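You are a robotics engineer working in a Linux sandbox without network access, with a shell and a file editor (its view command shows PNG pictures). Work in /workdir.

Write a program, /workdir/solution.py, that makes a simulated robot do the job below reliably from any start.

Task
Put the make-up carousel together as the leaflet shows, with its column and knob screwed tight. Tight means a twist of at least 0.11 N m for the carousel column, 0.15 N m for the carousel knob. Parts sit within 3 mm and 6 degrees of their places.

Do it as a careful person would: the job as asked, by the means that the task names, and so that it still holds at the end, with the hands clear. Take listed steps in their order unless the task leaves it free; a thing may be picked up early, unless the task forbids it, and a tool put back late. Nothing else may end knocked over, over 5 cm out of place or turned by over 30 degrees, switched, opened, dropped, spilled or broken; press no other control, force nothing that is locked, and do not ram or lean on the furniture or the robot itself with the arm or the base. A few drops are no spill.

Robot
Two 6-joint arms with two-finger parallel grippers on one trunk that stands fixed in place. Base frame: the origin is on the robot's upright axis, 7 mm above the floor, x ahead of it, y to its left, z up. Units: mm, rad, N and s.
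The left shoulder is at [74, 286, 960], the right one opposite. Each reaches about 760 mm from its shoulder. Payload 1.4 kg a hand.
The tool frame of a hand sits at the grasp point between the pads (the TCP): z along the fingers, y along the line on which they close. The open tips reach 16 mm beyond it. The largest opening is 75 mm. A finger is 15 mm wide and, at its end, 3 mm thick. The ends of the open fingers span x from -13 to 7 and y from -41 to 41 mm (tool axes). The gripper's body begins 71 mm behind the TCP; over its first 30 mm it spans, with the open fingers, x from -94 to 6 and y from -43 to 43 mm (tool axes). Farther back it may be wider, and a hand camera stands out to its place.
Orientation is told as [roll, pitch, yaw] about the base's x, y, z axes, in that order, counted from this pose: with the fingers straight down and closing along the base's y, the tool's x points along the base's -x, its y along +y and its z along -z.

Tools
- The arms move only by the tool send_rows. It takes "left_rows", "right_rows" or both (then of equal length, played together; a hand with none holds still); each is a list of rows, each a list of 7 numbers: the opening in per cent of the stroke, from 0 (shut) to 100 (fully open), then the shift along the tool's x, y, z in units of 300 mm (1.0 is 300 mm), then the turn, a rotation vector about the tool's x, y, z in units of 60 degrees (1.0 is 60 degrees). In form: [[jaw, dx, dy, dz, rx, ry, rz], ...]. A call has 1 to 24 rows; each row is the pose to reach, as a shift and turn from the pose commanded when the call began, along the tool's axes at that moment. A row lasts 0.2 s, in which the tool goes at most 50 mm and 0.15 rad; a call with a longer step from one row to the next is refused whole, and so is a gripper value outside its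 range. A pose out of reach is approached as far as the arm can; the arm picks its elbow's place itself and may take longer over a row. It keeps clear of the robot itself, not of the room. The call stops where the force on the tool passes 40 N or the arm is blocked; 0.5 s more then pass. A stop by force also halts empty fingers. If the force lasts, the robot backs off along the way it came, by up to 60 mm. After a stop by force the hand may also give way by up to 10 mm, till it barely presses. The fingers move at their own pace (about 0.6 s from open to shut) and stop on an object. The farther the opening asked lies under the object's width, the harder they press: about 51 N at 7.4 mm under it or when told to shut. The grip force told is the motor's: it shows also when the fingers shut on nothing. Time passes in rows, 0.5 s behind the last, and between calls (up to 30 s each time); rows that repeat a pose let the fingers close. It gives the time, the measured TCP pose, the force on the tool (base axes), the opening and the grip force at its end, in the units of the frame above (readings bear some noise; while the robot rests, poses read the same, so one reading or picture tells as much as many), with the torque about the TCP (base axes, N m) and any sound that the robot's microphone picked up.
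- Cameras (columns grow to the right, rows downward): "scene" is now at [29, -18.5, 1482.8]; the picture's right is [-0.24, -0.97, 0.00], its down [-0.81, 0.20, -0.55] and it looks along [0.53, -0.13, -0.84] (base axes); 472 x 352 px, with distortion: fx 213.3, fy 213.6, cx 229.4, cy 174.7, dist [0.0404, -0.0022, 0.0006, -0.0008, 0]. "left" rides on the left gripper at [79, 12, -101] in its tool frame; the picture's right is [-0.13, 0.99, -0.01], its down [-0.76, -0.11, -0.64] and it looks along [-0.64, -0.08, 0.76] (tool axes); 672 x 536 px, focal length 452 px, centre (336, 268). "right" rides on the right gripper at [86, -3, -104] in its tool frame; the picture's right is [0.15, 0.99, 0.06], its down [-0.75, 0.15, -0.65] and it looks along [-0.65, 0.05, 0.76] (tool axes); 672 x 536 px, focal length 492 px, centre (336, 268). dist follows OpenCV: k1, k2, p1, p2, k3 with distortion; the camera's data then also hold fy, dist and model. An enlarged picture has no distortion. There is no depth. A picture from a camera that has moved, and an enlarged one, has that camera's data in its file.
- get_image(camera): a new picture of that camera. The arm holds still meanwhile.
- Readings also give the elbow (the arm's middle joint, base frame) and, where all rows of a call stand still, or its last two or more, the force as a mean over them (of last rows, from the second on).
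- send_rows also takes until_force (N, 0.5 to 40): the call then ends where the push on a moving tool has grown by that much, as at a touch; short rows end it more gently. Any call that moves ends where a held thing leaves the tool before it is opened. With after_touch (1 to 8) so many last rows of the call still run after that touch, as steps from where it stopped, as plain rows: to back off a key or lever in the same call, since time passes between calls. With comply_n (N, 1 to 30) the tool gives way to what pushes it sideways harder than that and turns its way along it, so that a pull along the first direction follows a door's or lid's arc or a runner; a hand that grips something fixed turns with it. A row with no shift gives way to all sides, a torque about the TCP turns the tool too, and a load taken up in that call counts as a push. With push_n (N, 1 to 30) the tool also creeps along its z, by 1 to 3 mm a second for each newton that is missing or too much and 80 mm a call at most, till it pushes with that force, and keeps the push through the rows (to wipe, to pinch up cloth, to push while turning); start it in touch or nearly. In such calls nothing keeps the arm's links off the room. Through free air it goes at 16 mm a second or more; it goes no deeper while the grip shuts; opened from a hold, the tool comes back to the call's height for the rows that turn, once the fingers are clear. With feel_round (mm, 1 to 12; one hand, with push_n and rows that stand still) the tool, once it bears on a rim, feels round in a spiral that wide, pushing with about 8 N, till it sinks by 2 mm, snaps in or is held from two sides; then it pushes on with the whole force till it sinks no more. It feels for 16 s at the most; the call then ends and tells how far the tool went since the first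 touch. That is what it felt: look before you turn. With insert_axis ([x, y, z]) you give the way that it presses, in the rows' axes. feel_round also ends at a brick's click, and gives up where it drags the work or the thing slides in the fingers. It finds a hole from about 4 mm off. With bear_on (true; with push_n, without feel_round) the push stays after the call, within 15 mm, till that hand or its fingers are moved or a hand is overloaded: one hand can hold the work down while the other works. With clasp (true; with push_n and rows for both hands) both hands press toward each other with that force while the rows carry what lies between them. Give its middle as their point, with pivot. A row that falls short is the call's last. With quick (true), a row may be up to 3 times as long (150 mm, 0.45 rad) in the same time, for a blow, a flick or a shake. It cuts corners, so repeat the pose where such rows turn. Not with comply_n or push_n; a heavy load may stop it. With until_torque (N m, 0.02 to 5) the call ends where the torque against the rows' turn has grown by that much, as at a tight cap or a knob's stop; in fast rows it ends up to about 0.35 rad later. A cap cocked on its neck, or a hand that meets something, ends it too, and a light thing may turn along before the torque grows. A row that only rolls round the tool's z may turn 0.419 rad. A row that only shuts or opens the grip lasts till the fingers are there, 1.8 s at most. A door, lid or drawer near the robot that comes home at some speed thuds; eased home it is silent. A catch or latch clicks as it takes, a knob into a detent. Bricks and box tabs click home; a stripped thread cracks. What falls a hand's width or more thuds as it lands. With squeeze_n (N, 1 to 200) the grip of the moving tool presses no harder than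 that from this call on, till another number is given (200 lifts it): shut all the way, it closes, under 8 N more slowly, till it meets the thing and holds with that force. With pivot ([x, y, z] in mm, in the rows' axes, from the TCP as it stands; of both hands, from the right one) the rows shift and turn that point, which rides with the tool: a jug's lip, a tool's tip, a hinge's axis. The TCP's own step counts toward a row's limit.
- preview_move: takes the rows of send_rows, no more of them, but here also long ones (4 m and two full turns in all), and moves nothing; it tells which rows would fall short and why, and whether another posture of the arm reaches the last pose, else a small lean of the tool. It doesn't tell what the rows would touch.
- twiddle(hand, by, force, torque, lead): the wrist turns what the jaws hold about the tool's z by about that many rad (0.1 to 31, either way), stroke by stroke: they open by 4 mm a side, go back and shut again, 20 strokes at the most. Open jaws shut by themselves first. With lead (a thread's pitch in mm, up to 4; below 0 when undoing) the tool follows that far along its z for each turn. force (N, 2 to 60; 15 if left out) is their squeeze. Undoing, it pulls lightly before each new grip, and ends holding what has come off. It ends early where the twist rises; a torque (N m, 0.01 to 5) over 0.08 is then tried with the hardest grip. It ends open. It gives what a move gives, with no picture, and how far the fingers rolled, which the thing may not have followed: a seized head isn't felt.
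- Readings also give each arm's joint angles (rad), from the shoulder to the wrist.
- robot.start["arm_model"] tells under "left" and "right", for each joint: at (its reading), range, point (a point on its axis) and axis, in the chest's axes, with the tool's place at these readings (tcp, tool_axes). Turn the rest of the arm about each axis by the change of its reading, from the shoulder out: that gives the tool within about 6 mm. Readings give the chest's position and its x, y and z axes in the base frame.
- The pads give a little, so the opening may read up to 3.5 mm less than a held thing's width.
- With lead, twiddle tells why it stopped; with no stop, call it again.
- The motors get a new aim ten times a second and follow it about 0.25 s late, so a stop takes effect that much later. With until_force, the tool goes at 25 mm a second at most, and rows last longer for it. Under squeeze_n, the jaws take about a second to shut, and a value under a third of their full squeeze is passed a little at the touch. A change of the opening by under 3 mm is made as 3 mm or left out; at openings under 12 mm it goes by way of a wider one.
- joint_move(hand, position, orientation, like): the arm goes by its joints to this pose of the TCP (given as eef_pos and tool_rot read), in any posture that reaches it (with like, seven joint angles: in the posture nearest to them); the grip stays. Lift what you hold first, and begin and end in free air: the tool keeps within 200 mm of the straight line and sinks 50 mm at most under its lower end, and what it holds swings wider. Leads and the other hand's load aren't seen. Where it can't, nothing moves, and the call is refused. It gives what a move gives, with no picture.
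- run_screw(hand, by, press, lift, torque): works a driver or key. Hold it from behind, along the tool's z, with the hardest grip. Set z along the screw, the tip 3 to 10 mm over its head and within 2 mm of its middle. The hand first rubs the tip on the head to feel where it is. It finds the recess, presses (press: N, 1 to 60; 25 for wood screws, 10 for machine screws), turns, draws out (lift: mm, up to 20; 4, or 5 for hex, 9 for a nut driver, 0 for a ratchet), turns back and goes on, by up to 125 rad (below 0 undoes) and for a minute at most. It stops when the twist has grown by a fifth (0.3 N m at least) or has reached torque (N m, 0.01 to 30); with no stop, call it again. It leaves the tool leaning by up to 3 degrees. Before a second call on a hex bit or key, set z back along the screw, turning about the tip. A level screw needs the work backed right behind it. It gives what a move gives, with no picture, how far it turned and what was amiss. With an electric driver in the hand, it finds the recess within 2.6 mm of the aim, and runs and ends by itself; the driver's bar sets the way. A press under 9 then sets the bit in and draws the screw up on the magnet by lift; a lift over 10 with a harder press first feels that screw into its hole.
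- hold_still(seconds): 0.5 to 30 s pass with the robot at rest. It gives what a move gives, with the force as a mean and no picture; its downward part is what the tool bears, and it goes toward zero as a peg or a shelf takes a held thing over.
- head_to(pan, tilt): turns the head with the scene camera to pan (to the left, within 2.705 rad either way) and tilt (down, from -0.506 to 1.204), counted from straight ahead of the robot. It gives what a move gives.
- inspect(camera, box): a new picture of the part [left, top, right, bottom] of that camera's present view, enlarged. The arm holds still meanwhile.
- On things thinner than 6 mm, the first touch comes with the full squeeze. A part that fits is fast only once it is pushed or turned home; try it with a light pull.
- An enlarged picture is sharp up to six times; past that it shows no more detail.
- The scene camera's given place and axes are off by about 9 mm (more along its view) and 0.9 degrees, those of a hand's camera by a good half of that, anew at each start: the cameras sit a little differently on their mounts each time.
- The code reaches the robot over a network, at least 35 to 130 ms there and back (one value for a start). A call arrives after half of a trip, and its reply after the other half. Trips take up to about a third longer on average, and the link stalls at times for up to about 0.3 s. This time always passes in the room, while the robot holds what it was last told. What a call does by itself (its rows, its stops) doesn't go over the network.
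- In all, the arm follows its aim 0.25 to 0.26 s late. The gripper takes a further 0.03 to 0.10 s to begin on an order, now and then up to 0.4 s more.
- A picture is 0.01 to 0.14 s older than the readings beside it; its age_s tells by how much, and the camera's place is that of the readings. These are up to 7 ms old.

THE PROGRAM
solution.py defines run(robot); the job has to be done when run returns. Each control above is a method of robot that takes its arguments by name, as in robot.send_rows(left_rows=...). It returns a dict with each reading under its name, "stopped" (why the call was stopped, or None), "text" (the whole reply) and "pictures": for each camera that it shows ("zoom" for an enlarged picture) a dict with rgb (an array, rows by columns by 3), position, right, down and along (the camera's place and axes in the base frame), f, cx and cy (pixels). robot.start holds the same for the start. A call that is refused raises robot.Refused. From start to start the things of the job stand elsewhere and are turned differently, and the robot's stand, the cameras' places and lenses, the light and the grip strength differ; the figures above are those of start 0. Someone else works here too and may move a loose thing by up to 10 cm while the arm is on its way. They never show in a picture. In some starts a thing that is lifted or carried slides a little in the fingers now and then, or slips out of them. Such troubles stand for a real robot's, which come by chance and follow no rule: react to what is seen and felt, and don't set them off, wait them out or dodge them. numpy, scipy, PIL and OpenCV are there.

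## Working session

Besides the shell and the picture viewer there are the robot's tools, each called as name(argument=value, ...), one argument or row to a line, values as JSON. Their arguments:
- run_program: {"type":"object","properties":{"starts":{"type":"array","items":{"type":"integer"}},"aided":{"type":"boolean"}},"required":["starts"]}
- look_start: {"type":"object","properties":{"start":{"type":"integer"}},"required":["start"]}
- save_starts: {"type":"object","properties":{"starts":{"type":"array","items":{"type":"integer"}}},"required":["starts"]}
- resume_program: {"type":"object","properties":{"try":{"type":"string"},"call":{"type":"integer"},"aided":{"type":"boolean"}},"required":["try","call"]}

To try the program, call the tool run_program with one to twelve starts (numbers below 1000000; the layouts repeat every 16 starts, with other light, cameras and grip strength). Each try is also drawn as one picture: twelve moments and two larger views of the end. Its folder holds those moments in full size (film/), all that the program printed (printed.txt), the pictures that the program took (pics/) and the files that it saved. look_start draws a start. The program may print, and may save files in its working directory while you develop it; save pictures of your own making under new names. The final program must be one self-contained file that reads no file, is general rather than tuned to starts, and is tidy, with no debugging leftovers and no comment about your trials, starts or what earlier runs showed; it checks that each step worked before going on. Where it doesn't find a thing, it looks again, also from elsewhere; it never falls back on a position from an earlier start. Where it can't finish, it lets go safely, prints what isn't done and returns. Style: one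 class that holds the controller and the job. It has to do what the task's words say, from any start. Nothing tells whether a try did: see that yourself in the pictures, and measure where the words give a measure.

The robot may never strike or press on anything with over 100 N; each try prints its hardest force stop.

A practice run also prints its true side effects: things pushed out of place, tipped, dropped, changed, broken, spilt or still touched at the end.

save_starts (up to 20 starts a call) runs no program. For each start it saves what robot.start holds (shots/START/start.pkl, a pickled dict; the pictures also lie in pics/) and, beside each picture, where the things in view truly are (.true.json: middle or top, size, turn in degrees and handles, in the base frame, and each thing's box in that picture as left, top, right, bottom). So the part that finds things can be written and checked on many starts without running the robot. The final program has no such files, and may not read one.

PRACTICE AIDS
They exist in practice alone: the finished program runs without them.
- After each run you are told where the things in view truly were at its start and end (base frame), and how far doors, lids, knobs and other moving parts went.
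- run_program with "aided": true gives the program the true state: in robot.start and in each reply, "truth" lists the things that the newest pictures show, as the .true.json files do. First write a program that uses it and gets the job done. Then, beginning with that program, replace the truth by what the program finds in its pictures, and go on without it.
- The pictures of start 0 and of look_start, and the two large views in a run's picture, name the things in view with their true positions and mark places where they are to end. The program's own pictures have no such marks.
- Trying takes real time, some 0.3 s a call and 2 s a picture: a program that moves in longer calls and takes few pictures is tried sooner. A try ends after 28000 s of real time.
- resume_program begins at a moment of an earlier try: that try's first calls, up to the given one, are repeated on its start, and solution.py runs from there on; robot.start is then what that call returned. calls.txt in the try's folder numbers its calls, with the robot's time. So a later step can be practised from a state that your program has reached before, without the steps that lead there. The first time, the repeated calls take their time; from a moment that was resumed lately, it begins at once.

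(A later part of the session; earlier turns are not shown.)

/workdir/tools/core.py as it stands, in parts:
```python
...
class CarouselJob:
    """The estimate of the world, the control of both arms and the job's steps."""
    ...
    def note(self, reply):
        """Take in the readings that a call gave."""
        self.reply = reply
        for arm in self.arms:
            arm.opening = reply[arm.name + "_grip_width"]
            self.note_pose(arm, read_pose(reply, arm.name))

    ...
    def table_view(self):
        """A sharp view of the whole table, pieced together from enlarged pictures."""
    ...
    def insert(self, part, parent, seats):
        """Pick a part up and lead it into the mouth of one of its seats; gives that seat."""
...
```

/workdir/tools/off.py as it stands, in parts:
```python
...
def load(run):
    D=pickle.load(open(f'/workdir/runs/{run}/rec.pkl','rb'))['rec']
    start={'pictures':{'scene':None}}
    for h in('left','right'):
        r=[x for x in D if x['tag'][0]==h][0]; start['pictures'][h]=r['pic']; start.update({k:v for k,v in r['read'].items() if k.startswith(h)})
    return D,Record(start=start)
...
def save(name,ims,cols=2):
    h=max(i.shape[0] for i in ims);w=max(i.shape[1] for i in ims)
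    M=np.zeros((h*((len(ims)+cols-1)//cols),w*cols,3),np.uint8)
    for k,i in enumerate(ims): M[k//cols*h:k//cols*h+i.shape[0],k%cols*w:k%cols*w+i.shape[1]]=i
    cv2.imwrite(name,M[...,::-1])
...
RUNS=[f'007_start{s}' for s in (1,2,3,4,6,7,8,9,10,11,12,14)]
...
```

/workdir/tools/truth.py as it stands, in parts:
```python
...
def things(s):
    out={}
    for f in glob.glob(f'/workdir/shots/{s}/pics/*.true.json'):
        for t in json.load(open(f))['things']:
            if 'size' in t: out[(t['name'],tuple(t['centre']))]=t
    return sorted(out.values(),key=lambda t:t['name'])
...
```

```bash
cd /workdir && cat tools/dev.py tools/ed.py tools/off.py tools/truth.py; cat solution.py; ls tmp runs
```

```text
"""development wrapper: logging, overlays, checkpoints"""
import os; os.environ['OMP_NUM_THREADS']=os.environ['OPENBLAS_NUM_THREADS']='1'
import sys,pickle,time,traceback,functools; sys.path.insert(0,'/workdir/tools')
from off import *
def tw(T): return np.r_[T[:3,3],turn_vector(T)/DEG].round(1)
def show(a):
    if isinstance(a,Record): return getattr(a,'kind',None) or getattr(a,'name','view')
    if isinstance(a,np.ndarray): return str(a[:3,3].round(1)) if a.shape==(4,4) else str(a.round(1)) if a.size<7 else '#%d'%len(a)
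    if isinstance(a,float): return '%.2f'%a
    if isinstance(a,(list,tuple)): return '['+','.join(map(show,a))+']'
    return str(a)[:30]
class Proxy:
    def __init__(s,robot,n=0): s._r=robot; s.start=robot.start; s.Refused=robot.Refused; s.n=n; s.truth=robot.start.get('truth')
    def __getattr__(s,name):
        def f(**kw):
            s.n+=1; r=getattr(s._r,name)(**kw)
            if r.get('pictures') and 'truth' in r: s.truth=r['truth']
            return r
        return f
class Dev(CarouselJob):
    depth=0
    def log(s,*a): print(f"{s.robot.n:4d} {s.reply['time_s']:4.0f}"+' '*s.depth,*a,file=open('log.txt','a'))
    def checkpoint(s,name):
        d={k:v for k,v in vars(s).items() if k not in('robot','depth','fits')}
        if d['overview']: d['overview']=Record(**{**vars(s.overview),'image':None,'fields':{}})
        pickle.dump((s.robot.n,d),open(f'cp{s.robot.n}.pkl','wb')); s.log('CHECKPOINT',name)
    @classmethod
    def restore(cls,robot,path):
        s=cls.__new__(cls); n,d=pickle.load(open(path,'rb')); vars(s).update(d)
        if robot: s.robot=Proxy(robot,n)
        return s
    def fit(s,view,part,*a,**k):
        f=super().fit(view,part,*a,**k); part.last=max(getattr(part,'last',(0,0)),(f.score,len(f.edges)) if f else (0,0)); return f
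    def look(s,view,parts=None):
        ps=parts or s.known(); before=[p.pose.copy() for p in ps]; h=view.arm and s.hand(view.arm)
        for p in ps: p.last=(0,0)
        if KEEP:
            d={k:v for k,v in vars(s).items() if k not in('robot','depth','overview','lens','table_room','free_room')}; d['covariance']=d['covariance']
            v=Record(**{**vars(view),'image':cv2.imencode('.jpg',view.image.round().astype(np.uint8),[1,97])[1],'fields':{}})
            pickle.dump((d,v,parts),open(f'v{s.robot.n:04d}.pkl','wb'))
        super().look(view,parts)
        t=''
        for p,b in zip(ps,before):
            if p.seen is not None or p.arm:
                d=inverse(b)@p.pose; t+=f" {p.kind[:3]}{'*' if p.arm else ''}{'' if p.seen else '?' if p.seen is None else '!'}{p.last[0]*100:.0f}"
                if length(d[:3,3])>1.2 or length(turn_vector(d))>.03: t+=f"({length(d[:3,3]):.1f},{length(turn_vector(d))/DEG:.0f}d)"
        s.log('look',view.arm.name[0]+' %.1f'%length((s.hand(view.arm)-h)[:3,3]) if view.arm else 'H',t)
        cv2.imwrite(f'o{s.robot.n:04d}.jpg',overlay(s,view,sc=1.5)[...,::-1])
    def settle(s,arm,pose,*a,**k):
        n=s.robot.n; super().settle(arm,pose,*a,**k); H=s.hand(arm)
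        s.log('settled',s.robot.n-n,(H-pose)[:3,3].round(1),'%.1fd'%(length(turn_vector(H@inverse(pose)))/DEG),'lag',(arm.aim-arm.read)[:3,3].round(0),'room %.2f'%joint_room(arm.joints))
    def set_jaw(s,arm,*a,**k):
        super().set_jaw(arm,*a,**k)
        if arm.jaw==0: s.log('jaw',arm.opening,s.reply[arm.name+'_grip_force'])
KEEP=True
def traced(name):
    g=getattr(Dev,name)
    def f(s,*a,**k):
        s.log(name,*map(show,a)); s.depth+=1; t=time.process_time()
        try: return g(s,*a,**k)
        except Exception as e:
            if not getattr(e,'told',0): s.log('RAISE',repr(e)[:250]); e.told=1
            raise
        finally: s.depth-=1
    setattr(Dev,name,f)
for n in 'survey calibrate take pick reach_for bring_over let_go set_down set_aside place_foot lay_on offer drag screw recover search'.split():
    if hasattr(Dev,n): traced(n)
for n in 'insert wiggle brace'.split():
    if hasattr(Dev,n): traced(n)
def _off(s,part,parent,seat):
    r=CarouselJob.offset(s,part,parent,seat); s.log('offset',part.kind,tw(r)); return r
Dev.offset=_off
"""tiny edit helper: sub(file, old, new)"""
import glob
def sub(old,new,count=1):
    hits=[f for f in glob.glob('/workdir/src/[a-z]_*.py') if old in open(f).read()]
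    assert len(hits)==1,(len(hits),old[:80])
    s=open(hits[0]).read(); assert count==0 or s.count(old)==count,(s.count(old),old[:80])
    open(hits[0],'w').write(s.replace(old,new))
def redef(name,new):
    """replace a whole function/method by name"""
    import re
    for f in glob.glob('/workdir/src/[a-z]_*.py'):
        L=open(f).read().split('\n')
        for i,l in enumerate(L):
            m=re.match(r'( *)def '+name+r'\(',l)
            if m and len(m.group(1))<=4:
                ind=len(m.group(1)); j=i+1
                while j<len(L) and (not L[j].strip() or len(L[j])-len(L[j].lstrip())>ind): j+=1
                if new.strip():
                    while not L[j-1].strip(): j-=1
                L[i:j]=new.strip('\n').split('\n') if new.strip() else []
                open(f,'w').write('\n'.join(L)); return
    raise KeyError(name)
"""offline helpers on recorded data"""
import os; os.environ['OMP_NUM_THREADS']=os.environ['OPENBLAS_NUM_THREADS']='1'
import sys,pickle,time; sys.path.insert(0,'/workdir/tools')
from core import *
import core
cv2.setNumThreads(1)
np.set_printoptions(precision=2,suppress=True,linewidth=170)
NAMES={'carousel foot':'foot','ball ring':'ring','lower carousel tier':'lower tier','carousel divider':'divider','upper carousel tier':'upper tier','brush cup':'cup','carousel column':'column','carousel knob':'knob'}
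def load(run):
    D=pickle.load(open(f'/workdir/runs/{run}/rec.pkl','rb'))['rec']
    start={'pictures':{'scene':None}}
    for h in('left','right'):
        r=[x for x in D if x['tag'][0]==h][0]; start['pictures'][h]=r['pic']; start.update({k:v for k,v in r['read'].items() if k.startswith(h)})
    return D,Record(start=start)
def overlay(job,view,parts=None,sc=1.5,col=(0,255,0)):
    img=cv2.resize(view.image.clip(0,255).astype(np.uint8),None,fx=sc,fy=sc,interpolation=cv2.INTER_CUBIC)
    C=inverse(job.locate_camera(view)[0])
    for p in parts or job.known():
        T=job.where(p); e=job.visible_edges(view,p,T,C@T)
        for q in project(view,apply(C@T,e[:,:3])): cv2.circle(img,tuple(np.round((q+.5)*sc*8-4).astype(int)),7,col,-1,cv2.LINE_AA,3)
    return img
def save(name,ims,cols=2):
    h=max(i.shape[0] for i in ims);w=max(i.shape[1] for i in ims)
    M=np.zeros((h*((len(ims)+cols-1)//cols),w*cols,3),np.uint8)
    for k,i in enumerate(ims): M[k//cols*h:k//cols*h+i.shape[0],k%cols*w:k%cols*w+i.shape[1]]=i
    cv2.imwrite(name,M[...,::-1])
def surveyed(run):
    D,robot=load(run); job=CarouselJob(robot)
    tiles=[x for x in D if x['tag']==('zoom','tile')]; job.note(tiles[0]['read'])
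    it=iter([tiles[k] for k in (0,1,4,5,2,3)]); job.enlarged=lambda *a: next(it)['pic']
    v=job.overview=job.table_view(); job.map_table(v)
    for kind in ('lower tier','upper tier','foot','cup','divider','column','knob','ring'):
        job.find(v,kind)
    return D,job,v
def errors(job,truth,off=0):
    out=[]
    for p in job.parts:
        if p.pose is None: out.append([np.nan]*3); continue
        m=job.middle(p)+[0,0,job.state[0]]
        c=np.array([t['centre'] for t in truth if NAMES.get(t['name'])==p.kind]+[[0,0,0]]); out.append(m-c[length(c-m+off).argmin()])
    return np.array(out)
RUNS=[f'007_start{s}' for s in (1,2,3,4,6,7,8,9,10,11,12,14)]
def aligned(job,truth):
    E=errors(job,truth); E=errors(job,truth,np.nanmedian(E,0)); k=~np.isnan(E[:,0]); E=E[k]; X=np.array([job.middle(p) for p in job.known()]); w=np.ones(len(E))
    for it in range(8):
        X=X-w@X/w.sum(); E=E-w@E/w.sum(); t=np.cross(UP,X); E=E-t*(w@(t*E).sum(1))/(w@(t*t).sum(1)); w=1/(1+length(E)**2)
    return E
import json,glob,pickle
def things(s):
    out={}
    for f in glob.glob(f'/workdir/shots/{s}/pics/*.true.json'):
        for t in json.load(open(f))['things']:
            if 'size' in t: out[(t['name'],tuple(t['centre']))]=t
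    return sorted(out.values(),key=lambda t:t['name'])
if __name__=='__main__':
  for s in range(16):
    st=pickle.load(open(f'shots/{s}/start.pkl','rb'))
    T=things(s)
    f=[t for t in T if 'foot' in t['name']][0]
    print('==',s,'foot',f['size'][0],'z',f['foot_top_z'][0], 'f',[round(st['pictures'][k]['f']) for k in ('scene','left','right')],st['pictures']['scene']['rgb'].shape,st['pictures']['left']['rgb'].shape)
    nd=0
    for t in T:
        if 'carousel divider' in t['name']:
            nd+=1
            if nd>1: continue
        n=t['name'].replace('carousel ','')
        if n.split()[0] not in 'ball brush column divider foot knob lower upper'.split(): continue
        print(n.split()[0][:5],int(t['centre'][0]),int(t['centre'][1]),(f"y{int(t['yaw'])} t{t['tilt']}" if n in('column','knob','divider') or t['tilt'] else ''),end='; ')
    print(nd)
import sys; sys.path.insert(0,'/workdir/tools')
from dev import *
def run(robot):
    j=Dev.restore(robot,'/workdir/runs/014_start9/cp362.pkl')
    try:
        p=j.column; s=j.lay_on(p,j.lower,shift(z=[36])); j.offset(p,j.lower,s); j.checkpoint('on')
        b,a=j.arms; j.brace(b); G=j.plan_stroke(a,p); j.log(a.name,len(G),G[0][2,2])
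        j.reach_for(a,p,G[0],40)
        def st(tag):
            T={t['name']:t for t in j.robot.get_image(camera='scene')['truth']}
            L=lambda a:((joints_for(a.base,a.aim)-a.joints)*1000).round().astype(int)
            r=j.reply; j.log(tag,'tw %.2f %.2f'%(j.twist_on(a),j.twist_on(b)),r[a.name+'_wrist_torque'][2],r[b.name+'_wrist_torque'][2],L(a),L(b),[(T[n]['centre'],T[n]['yaw']) for n in ('carousel column','lower carousel tier') if n in T],[l for l in r['text'].split('\n') if not l.startswith(('left','right','time','chest','head'))])
        def sweep(*x):
            try: j.sweep(a,*x)
            except RuntimeError as e: j.log(e)
        st('start')
        for k in range(9):
            j.set_jaw(a,0,8); sweep(j.where(p)@G[1:],2); st('cw')
            if j.reply['right_wrist_torque'][2]>.16: break
            j.play(a,[a.read]); j.set_jaw(a,45); sweep(j.where(p)@G[-2::-1])
            p.pose=p.pose@shift(z=-1.25*len(G)/48); j.settle(a,j.where(p)@G[0],1.5)
        j.play(a,[a.read]); st('relax'); j.set_jaw(a,45); sweep(j.where(p)@G[-2::-1]); j.checkpoint('seated'); st('free')
        j.head_view(j.middle(p)); j.robot.get_image(camera=b.name); k=0
        for sq in (6,8,12,16,24,36,50):
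            j.set_jaw(a,0,sq)
            for _ in range(3):
                k+=1; sweep((j.where(p)@turn('z',-8*k*DEG)@G[0])[None],2); st(8*k)
    except Exception: j.log(traceback.format_exc())
runs:
002_start0
003_start0
004_start0
004_start5
006_start0
007_start1
007_start10
007_start11
007_start12
007_start14
007_start2
007_start3
007_start4
007_start6
007_start7
007_start8
007_start9
008_start2
009_start10
009_start26
010_start21
010_start3
010_start40
011_start3
011_start6
011_start9
012_start9
013_start9
014_start9
015_start9
016_start9

tmp:
004_start0.pkl
004_start5.pkl
007_start1.ekf
007_start1.pkl
007_start1.txt
007_start10.ekf
007_start10.pkl
007_start10.txt
007_start11.ekf
007_start12.ekf
007_start12.pkl
007_start12.txt
007_start14.ekf
007_start14.pkl
007_start14.txt
007_start2.ekf
007_start2.pkl
007_start2.txt
007_start3.ekf
007_start3.pkl
007_start3.txt
007_start4.ekf
007_start4.pkl
007_start4.txt
007_start6.ekf
007_start6.pkl
007_start6.txt
007_start7.ekf
007_start8.ekf
007_start8.pkl
007_start8.txt
007_start9.ekf
007_start9.pkl
007_start9.txt
G.pkl
a.png
b.png
e.py
job1.pkl
job10.pkl
job11.pkl
job12.pkl
job14.pkl
job2.pkl
job3.pkl
job4.pkl
job6.pkl
job7.pkl
job8.pkl
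job9.pkl
k1.pkl
m.png
maps.png
p1.py
p2.py
p3.py
res.pkl
s1.png
s10.png
s11.png
s12.png
s14.png
s2.png
s3.png
s4.png
s6.png
s7.png
s8.png
s9.png
st.py
```

View /workdir/start0/pics/000_scene.png

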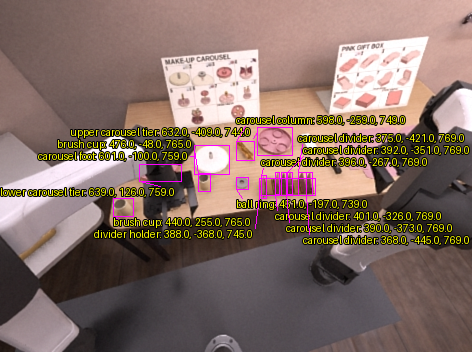

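```bash
cd /workdir && python tools/truth.py; cat tmp/p1.py; ls runs/011_start9 | head -30; ls runs/011_start9/pics | head -12; python -c "
import sys; sys.path.insert(0,'tools')
from truth import *
for t in things(9): print(t['name'],t['centre'],t['size'],t.get('yaw'))
"
```

```text
== 0 foot 154.0 z 733.0 f [213, 452, 492] (352, 472, 3) (536, 672, 3)
ball 451 -197 ; brush 476 -48 ; brush 422 77 ; brush 440 255 ; colum 598 -259 y-162 t90; divid 396 -267 y165 t0; foot 601 -100 ; knob 423 18 y19 t90; divid 388 -368 ; lower 639 126 ; upper 632 -409 ; 6
== 1 foot 154.0 z 735.0 f [232, 425, 463] (352, 472, 3) (536, 672, 3)
ball 475 -212 ; brush 495 -18 ; brush 552 4 ; brush 538 95 ; colum 471 -89 y121 t90; divid 394 -397 y18 t0; foot 661 -243 ; knob 582 145 y128 t90; lower 736 -22 ; upper 661 -488 ; 6
== 2 foot 138.0 z 744.0 f [224, 445, 430] (352, 472, 3) (536, 672, 3)
ball 481 -508 ; brush 473 228 ; brush 582 19 ; brush 585 204 ; colum 558 146 y10 t90; divid 462 -337 y143 t0; foot 461 -151 ; knob 445 -26 y-133 t90; divid 416 -415 ; lower 718 -5 ; upper 632 -348 ; 6
== 3 foot 140.0 z 746.0 f [186, 414, 420] (352, 472, 3) (536, 672, 3)
ball 504 -256 ; brush 374 274 ; brush 450 119 ; brush 439 359 ; colum 693 6 y86 t90; divid 364 -214 y0 t0; foot 509 -73 ; knob 392 96 y-12 t90; divid 379 -284 ; lower 590 285 ; upper 708 -316 ; 6
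== 4 foot 140.0 z 732.0 f [180, 447, 464] (352, 472, 3) (536, 672, 3)
ball 435 123 ; brush 415 202 ; brush 359 390 ; brush 370 458 ; colum 429 -78 y-11 t90; divid 463 -171 y-159 t0; foot 605 53 ; knob 432 59 y-97 t90; lower 562 310 ; upper 732 -175 ; 6
== 5 foot 145.0 z 740.0 f [238, 495, 405] (352, 472, 3) (536, 672, 3)
ball 410 78 ; brush 695 95 ; brush 371 197 ; brush 416 265 ; colum 682 214 y141 t90; divid 444 -117 y9 t0; foot 524 145 ; knob 516 -42 y7 t90; lower 571 388 ; upper 644 -82 ; 6
== 6 foot 156.0 z 731.0 f [209, 500, 416] (352, 472, 3) (536, 672, 3)
ball 728 77 ; brush 452 310 ; brush 470 225 ; brush 397 395 ; colum 653 -144 y-1 t90; divid 468 -185 y177 t0; foot 530 -2 ; knob 378 122 y-45 t90; lower 646 286 ; upper 741 -314 ; 6
== 7 foot 150.0 z 741.0 f [217, 472, 464] (352, 472, 3) (536, 672, 3)
ball 449 -200 ; brush 565 200 ; brush 471 54 ; brush 406 108 ; colum 469 -115 y-71 t90; divid 448 -298 y167 t0; foot 675 -159 ; knob 479 138 y-154 t90; lower 643 90 ; upper 597 -381 ; 6
== 8 foot 147.0 z 733.0 f [202, 435, 454] (352, 472, 3) (536, 672, 3)
ball 454 227 ; brush 704 31 ; brush 521 311 ; brush 423 344 ; colum 403 -81 y105 t90; divid 454 -218 y-157 t0; foot 535 -48 ; knob 656 -46 y87 t90; lower 653 287 ; upper 659 -256 ; 6
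== 9 foot 148.0 z 736.0 f [223, 491, 448] (352, 472, 3) (536, 672, 3)
ball 368 106 ; brush 366 206 ; brush 441 151 ; brush 417 275 ; colum 371 -120 y143 t90; divid 361 -284 y-144 t0; foot 554 -35 ; knob 379 -45 y-145 t90; divid 416 -366 ; lower 605 216 ; upper 600 -339 ; 6
== 10 foot 139.0 z 737.0 f [243, 476, 485] (352, 472, 3) (536, 672, 3)
ball 380 83 ; brush 406 297 ; brush 385 182 ; brush 552 375 ; colum 550 -120 y-168 t90; divid 536 -226 y0 t0; foot 555 28 ; knob 711 41 y-35 t90; lower 585 235 ; upper 778 -203 ; 6
== 11 foot 150.0 z 741.0 f [175, 480, 471] (352, 472, 3) (536, 672, 3)
ball 470 -156 ; brush 486 287 ; brush 664 89 ; brush 464 97 ; colum 749 -47 y64 t90; divid 491 -220 y19 t0; foot 638 -33 ; knob 472 -68 y170 t90; divid 520 -303 ; lower 634 237 ; upper 671 -259 ; 5
== 12 foot 142.0 z 735.0 f [256, 507, 412] (352, 472, 3) (536, 672, 3)
ball 674 -199 ; brush 431 123 ; brush 572 288 ; brush 477 292 ; colum 445 58 y149 t90; divid 431 -300 y-5 t0; foot 561 -117 ; knob 679 -91 y-143 t90; lower 643 121 ; upper 594 -335 ; 6
== 13 foot 148.0 z 743.0 f [185, 435, 442] (352, 472, 3) (536, 672, 3)
ball 484 -98 ; brush 518 5 ; brush 411 163 ; brush 464 221 ; colum 429 -190 y0 t90; divid 362 -252 y-4 t0; foot 624 -129 ; knob 435 289 y142 t90; divid 356 -340 ; lower 664 157 ; upper 568 -357 ; 6
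== 14 foot 135.0 z 730.0 f [237, 448, 476] (352, 472, 3) (536, 672, 3)
ball 477 16 ; brush 361 213 ; brush 297 353 ; brush 338 454 ; colum 392 -45 y-164 t87; divid 486 -101 y-148 t0; foot 560 164 ; knob 563 284 y167 t90; lower 498 441 ; upper 679 -76 ; 6
== 15 foot 142.0 z 747.0 f [240, 463, 441] (352, 472, 3) (536, 672, 3)
ball 341 -261 ; brush 505 308 ; brush 431 56 ; brush 591 57 ; colum 532 -178 y160 t90; divid 435 -290 y-19 t0; foot 569 -68 ; knob 400 -58 y13 t90; lower 629 177 ; upper 578 -357 ; 6
import sys; sys.path.insert(0,'tools')
from off import *
from multiprocessing import Pool
def f(run):
    D,j,v=surveyed(run); j.map_table(v); j.choose_spot(); out=f'{run[9:]} spot {j.spot[:2]} {j.reach_to(j.spot).round()} block '
    out+=str([p.kind for p in j.known() if p is not j.foot and j.room_beside(p,j.spot[None])[0]-94*j.scale<10]); t=time.time()
    for p in j.known():
        c=j.grip_costs(p,j.where(p)[None],j.grips(p)); out+=f' {p.kind[:3]} {c.min():.1f}'
    img=np.dstack([(j.table_room>0)*90+(j.free_room==0)*160]*3).astype(np.uint8)
    for p in j.known(): img[j.room_beside(p,MAP_POINTS.reshape(-1,3)).reshape(img.shape[:2])<0,0]=255
    img[length(MAP_POINTS-j.spot)<94*j.scale,2]=255
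    j.overview.image=None; j.overview.fields={}; del j.enlarged; pickle.dump(j,open(f'tmp/job{run[9:]}.pkl','wb'))
    return out+' %.1fs'%(time.time()-t),img[::-1,::-1]
R=Pool(2).map(f,RUNS)
for r in R: print(r[0])
save('tmp/maps.png',[r[1] for r in R],3)
calls.txt
cp186.pkl
cp49.pkl
film
film.png
log.txt
o0011.jpg
o0013.jpg
o0016.jpg
o0019.jpg
o0022.jpg
o0024.jpg
o0028.jpg
o0030.jpg
o0032.jpg
o0034.jpg
o0037.jpg
o0040.jpg
o0051.jpg
o0053.jpg
o0059.jpg
o0061.jpg
o0068.jpg
o0072.jpg
o0076.jpg
o0080.jpg
o0082.jpg
o0090.jpg
o0092.jpg
o0097.jpg
000_left.json
000_left.png
000_right.json
000_right.png
000_scene.json
000_scene.png
005_zoom.json
005_zoom.png
006_zoom.json
006_zoom.png
007_zoom.json
007_zoom.png
ball ring [368.0, 106.0, 742.0] [49.0, 49.0, 11.0] 3.0
brush cup [366.0, 206.0, 767.0] [41.0, 41.0, 62.0] 61.0
brush cup [441.0, 151.0, 767.0] [41.0, 41.0, 62.0] -61.0
brush cup [417.0, 275.0, 767.0] [41.0, 41.0, 62.0] -47.0
carousel column [371.0, -120.0, 752.0] [31.0, 31.0, 110.0] 143.0
carousel divider [361.0, -284.0, 770.0] [72.0, 3.0, 52.0] -144.0
carousel divider [373.0, -315.0, 770.0] [72.0, 3.0, 52.0] -151.0
carousel divider [409.0, -350.0, 770.0] [72.0, 3.0, 52.0] 23.0
carousel divider [423.0, -382.0, 770.0] [72.0, 3.0, 52.0] -157.0
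carousel divider [430.0, -406.0, 770.0] [72.0, 3.0, 52.0] -151.0
carousel divider [465.0, -430.0, 770.0] [72.0, 3.0, 52.0] -172.0
carousel foot [554.0, -35.0, 761.0] [148.0, 148.0, 49.0] -35.0
carousel knob [379.0, -45.0, 751.0] [28.0, 28.0, 43.0] -145.0
divider holder [416.0, -366.0, 748.0] [206.0, 62.0, 23.0] -67.0
lower carousel tier [605.0, 216.0, 761.0] [194.0, 194.0, 49.0] -175.0
upper carousel tier [600.0, -339.0, 747.0] [153.0, 153.0, 21.0] -133.0
```

```bash
cd /workdir && ls shots pics; cat > tmp/lf.py <<'E'
import sys; sys.path.insert(0,'tools')
from off import *
ims=[]
for run in RUNS:
    D,robot=load(run)
    if run==RUNS[0]: print(sorted({x['tag'] if x['tag'][0]=='zoom' else '' for x in D},key=str))
    job=CarouselJob(robot)
    tiles=[x for x in D if x['tag']==('zoom','tile')]; job.note(tiles[0]['read'])
    it=iter([tiles[k] for k in (0,1,4,5,2,3)]); job.enlarged=lambda *a: next(it)['pic']
    v=job.table_view(); ims.append(cv2.resize(v.image.astype(np.uint8),None,fx=.45,fy=.45,interpolation=cv2.INTER_AREA))
save('tmp/a.png',ims,3)
E
python tmp/lf.py
```

```text
pics:

shots:
0
1
10
1011
11
12
13
14
15
16
2
27
3
32
4
43
5
6
7
8
9
['', ('zoom', 'tile')]
```

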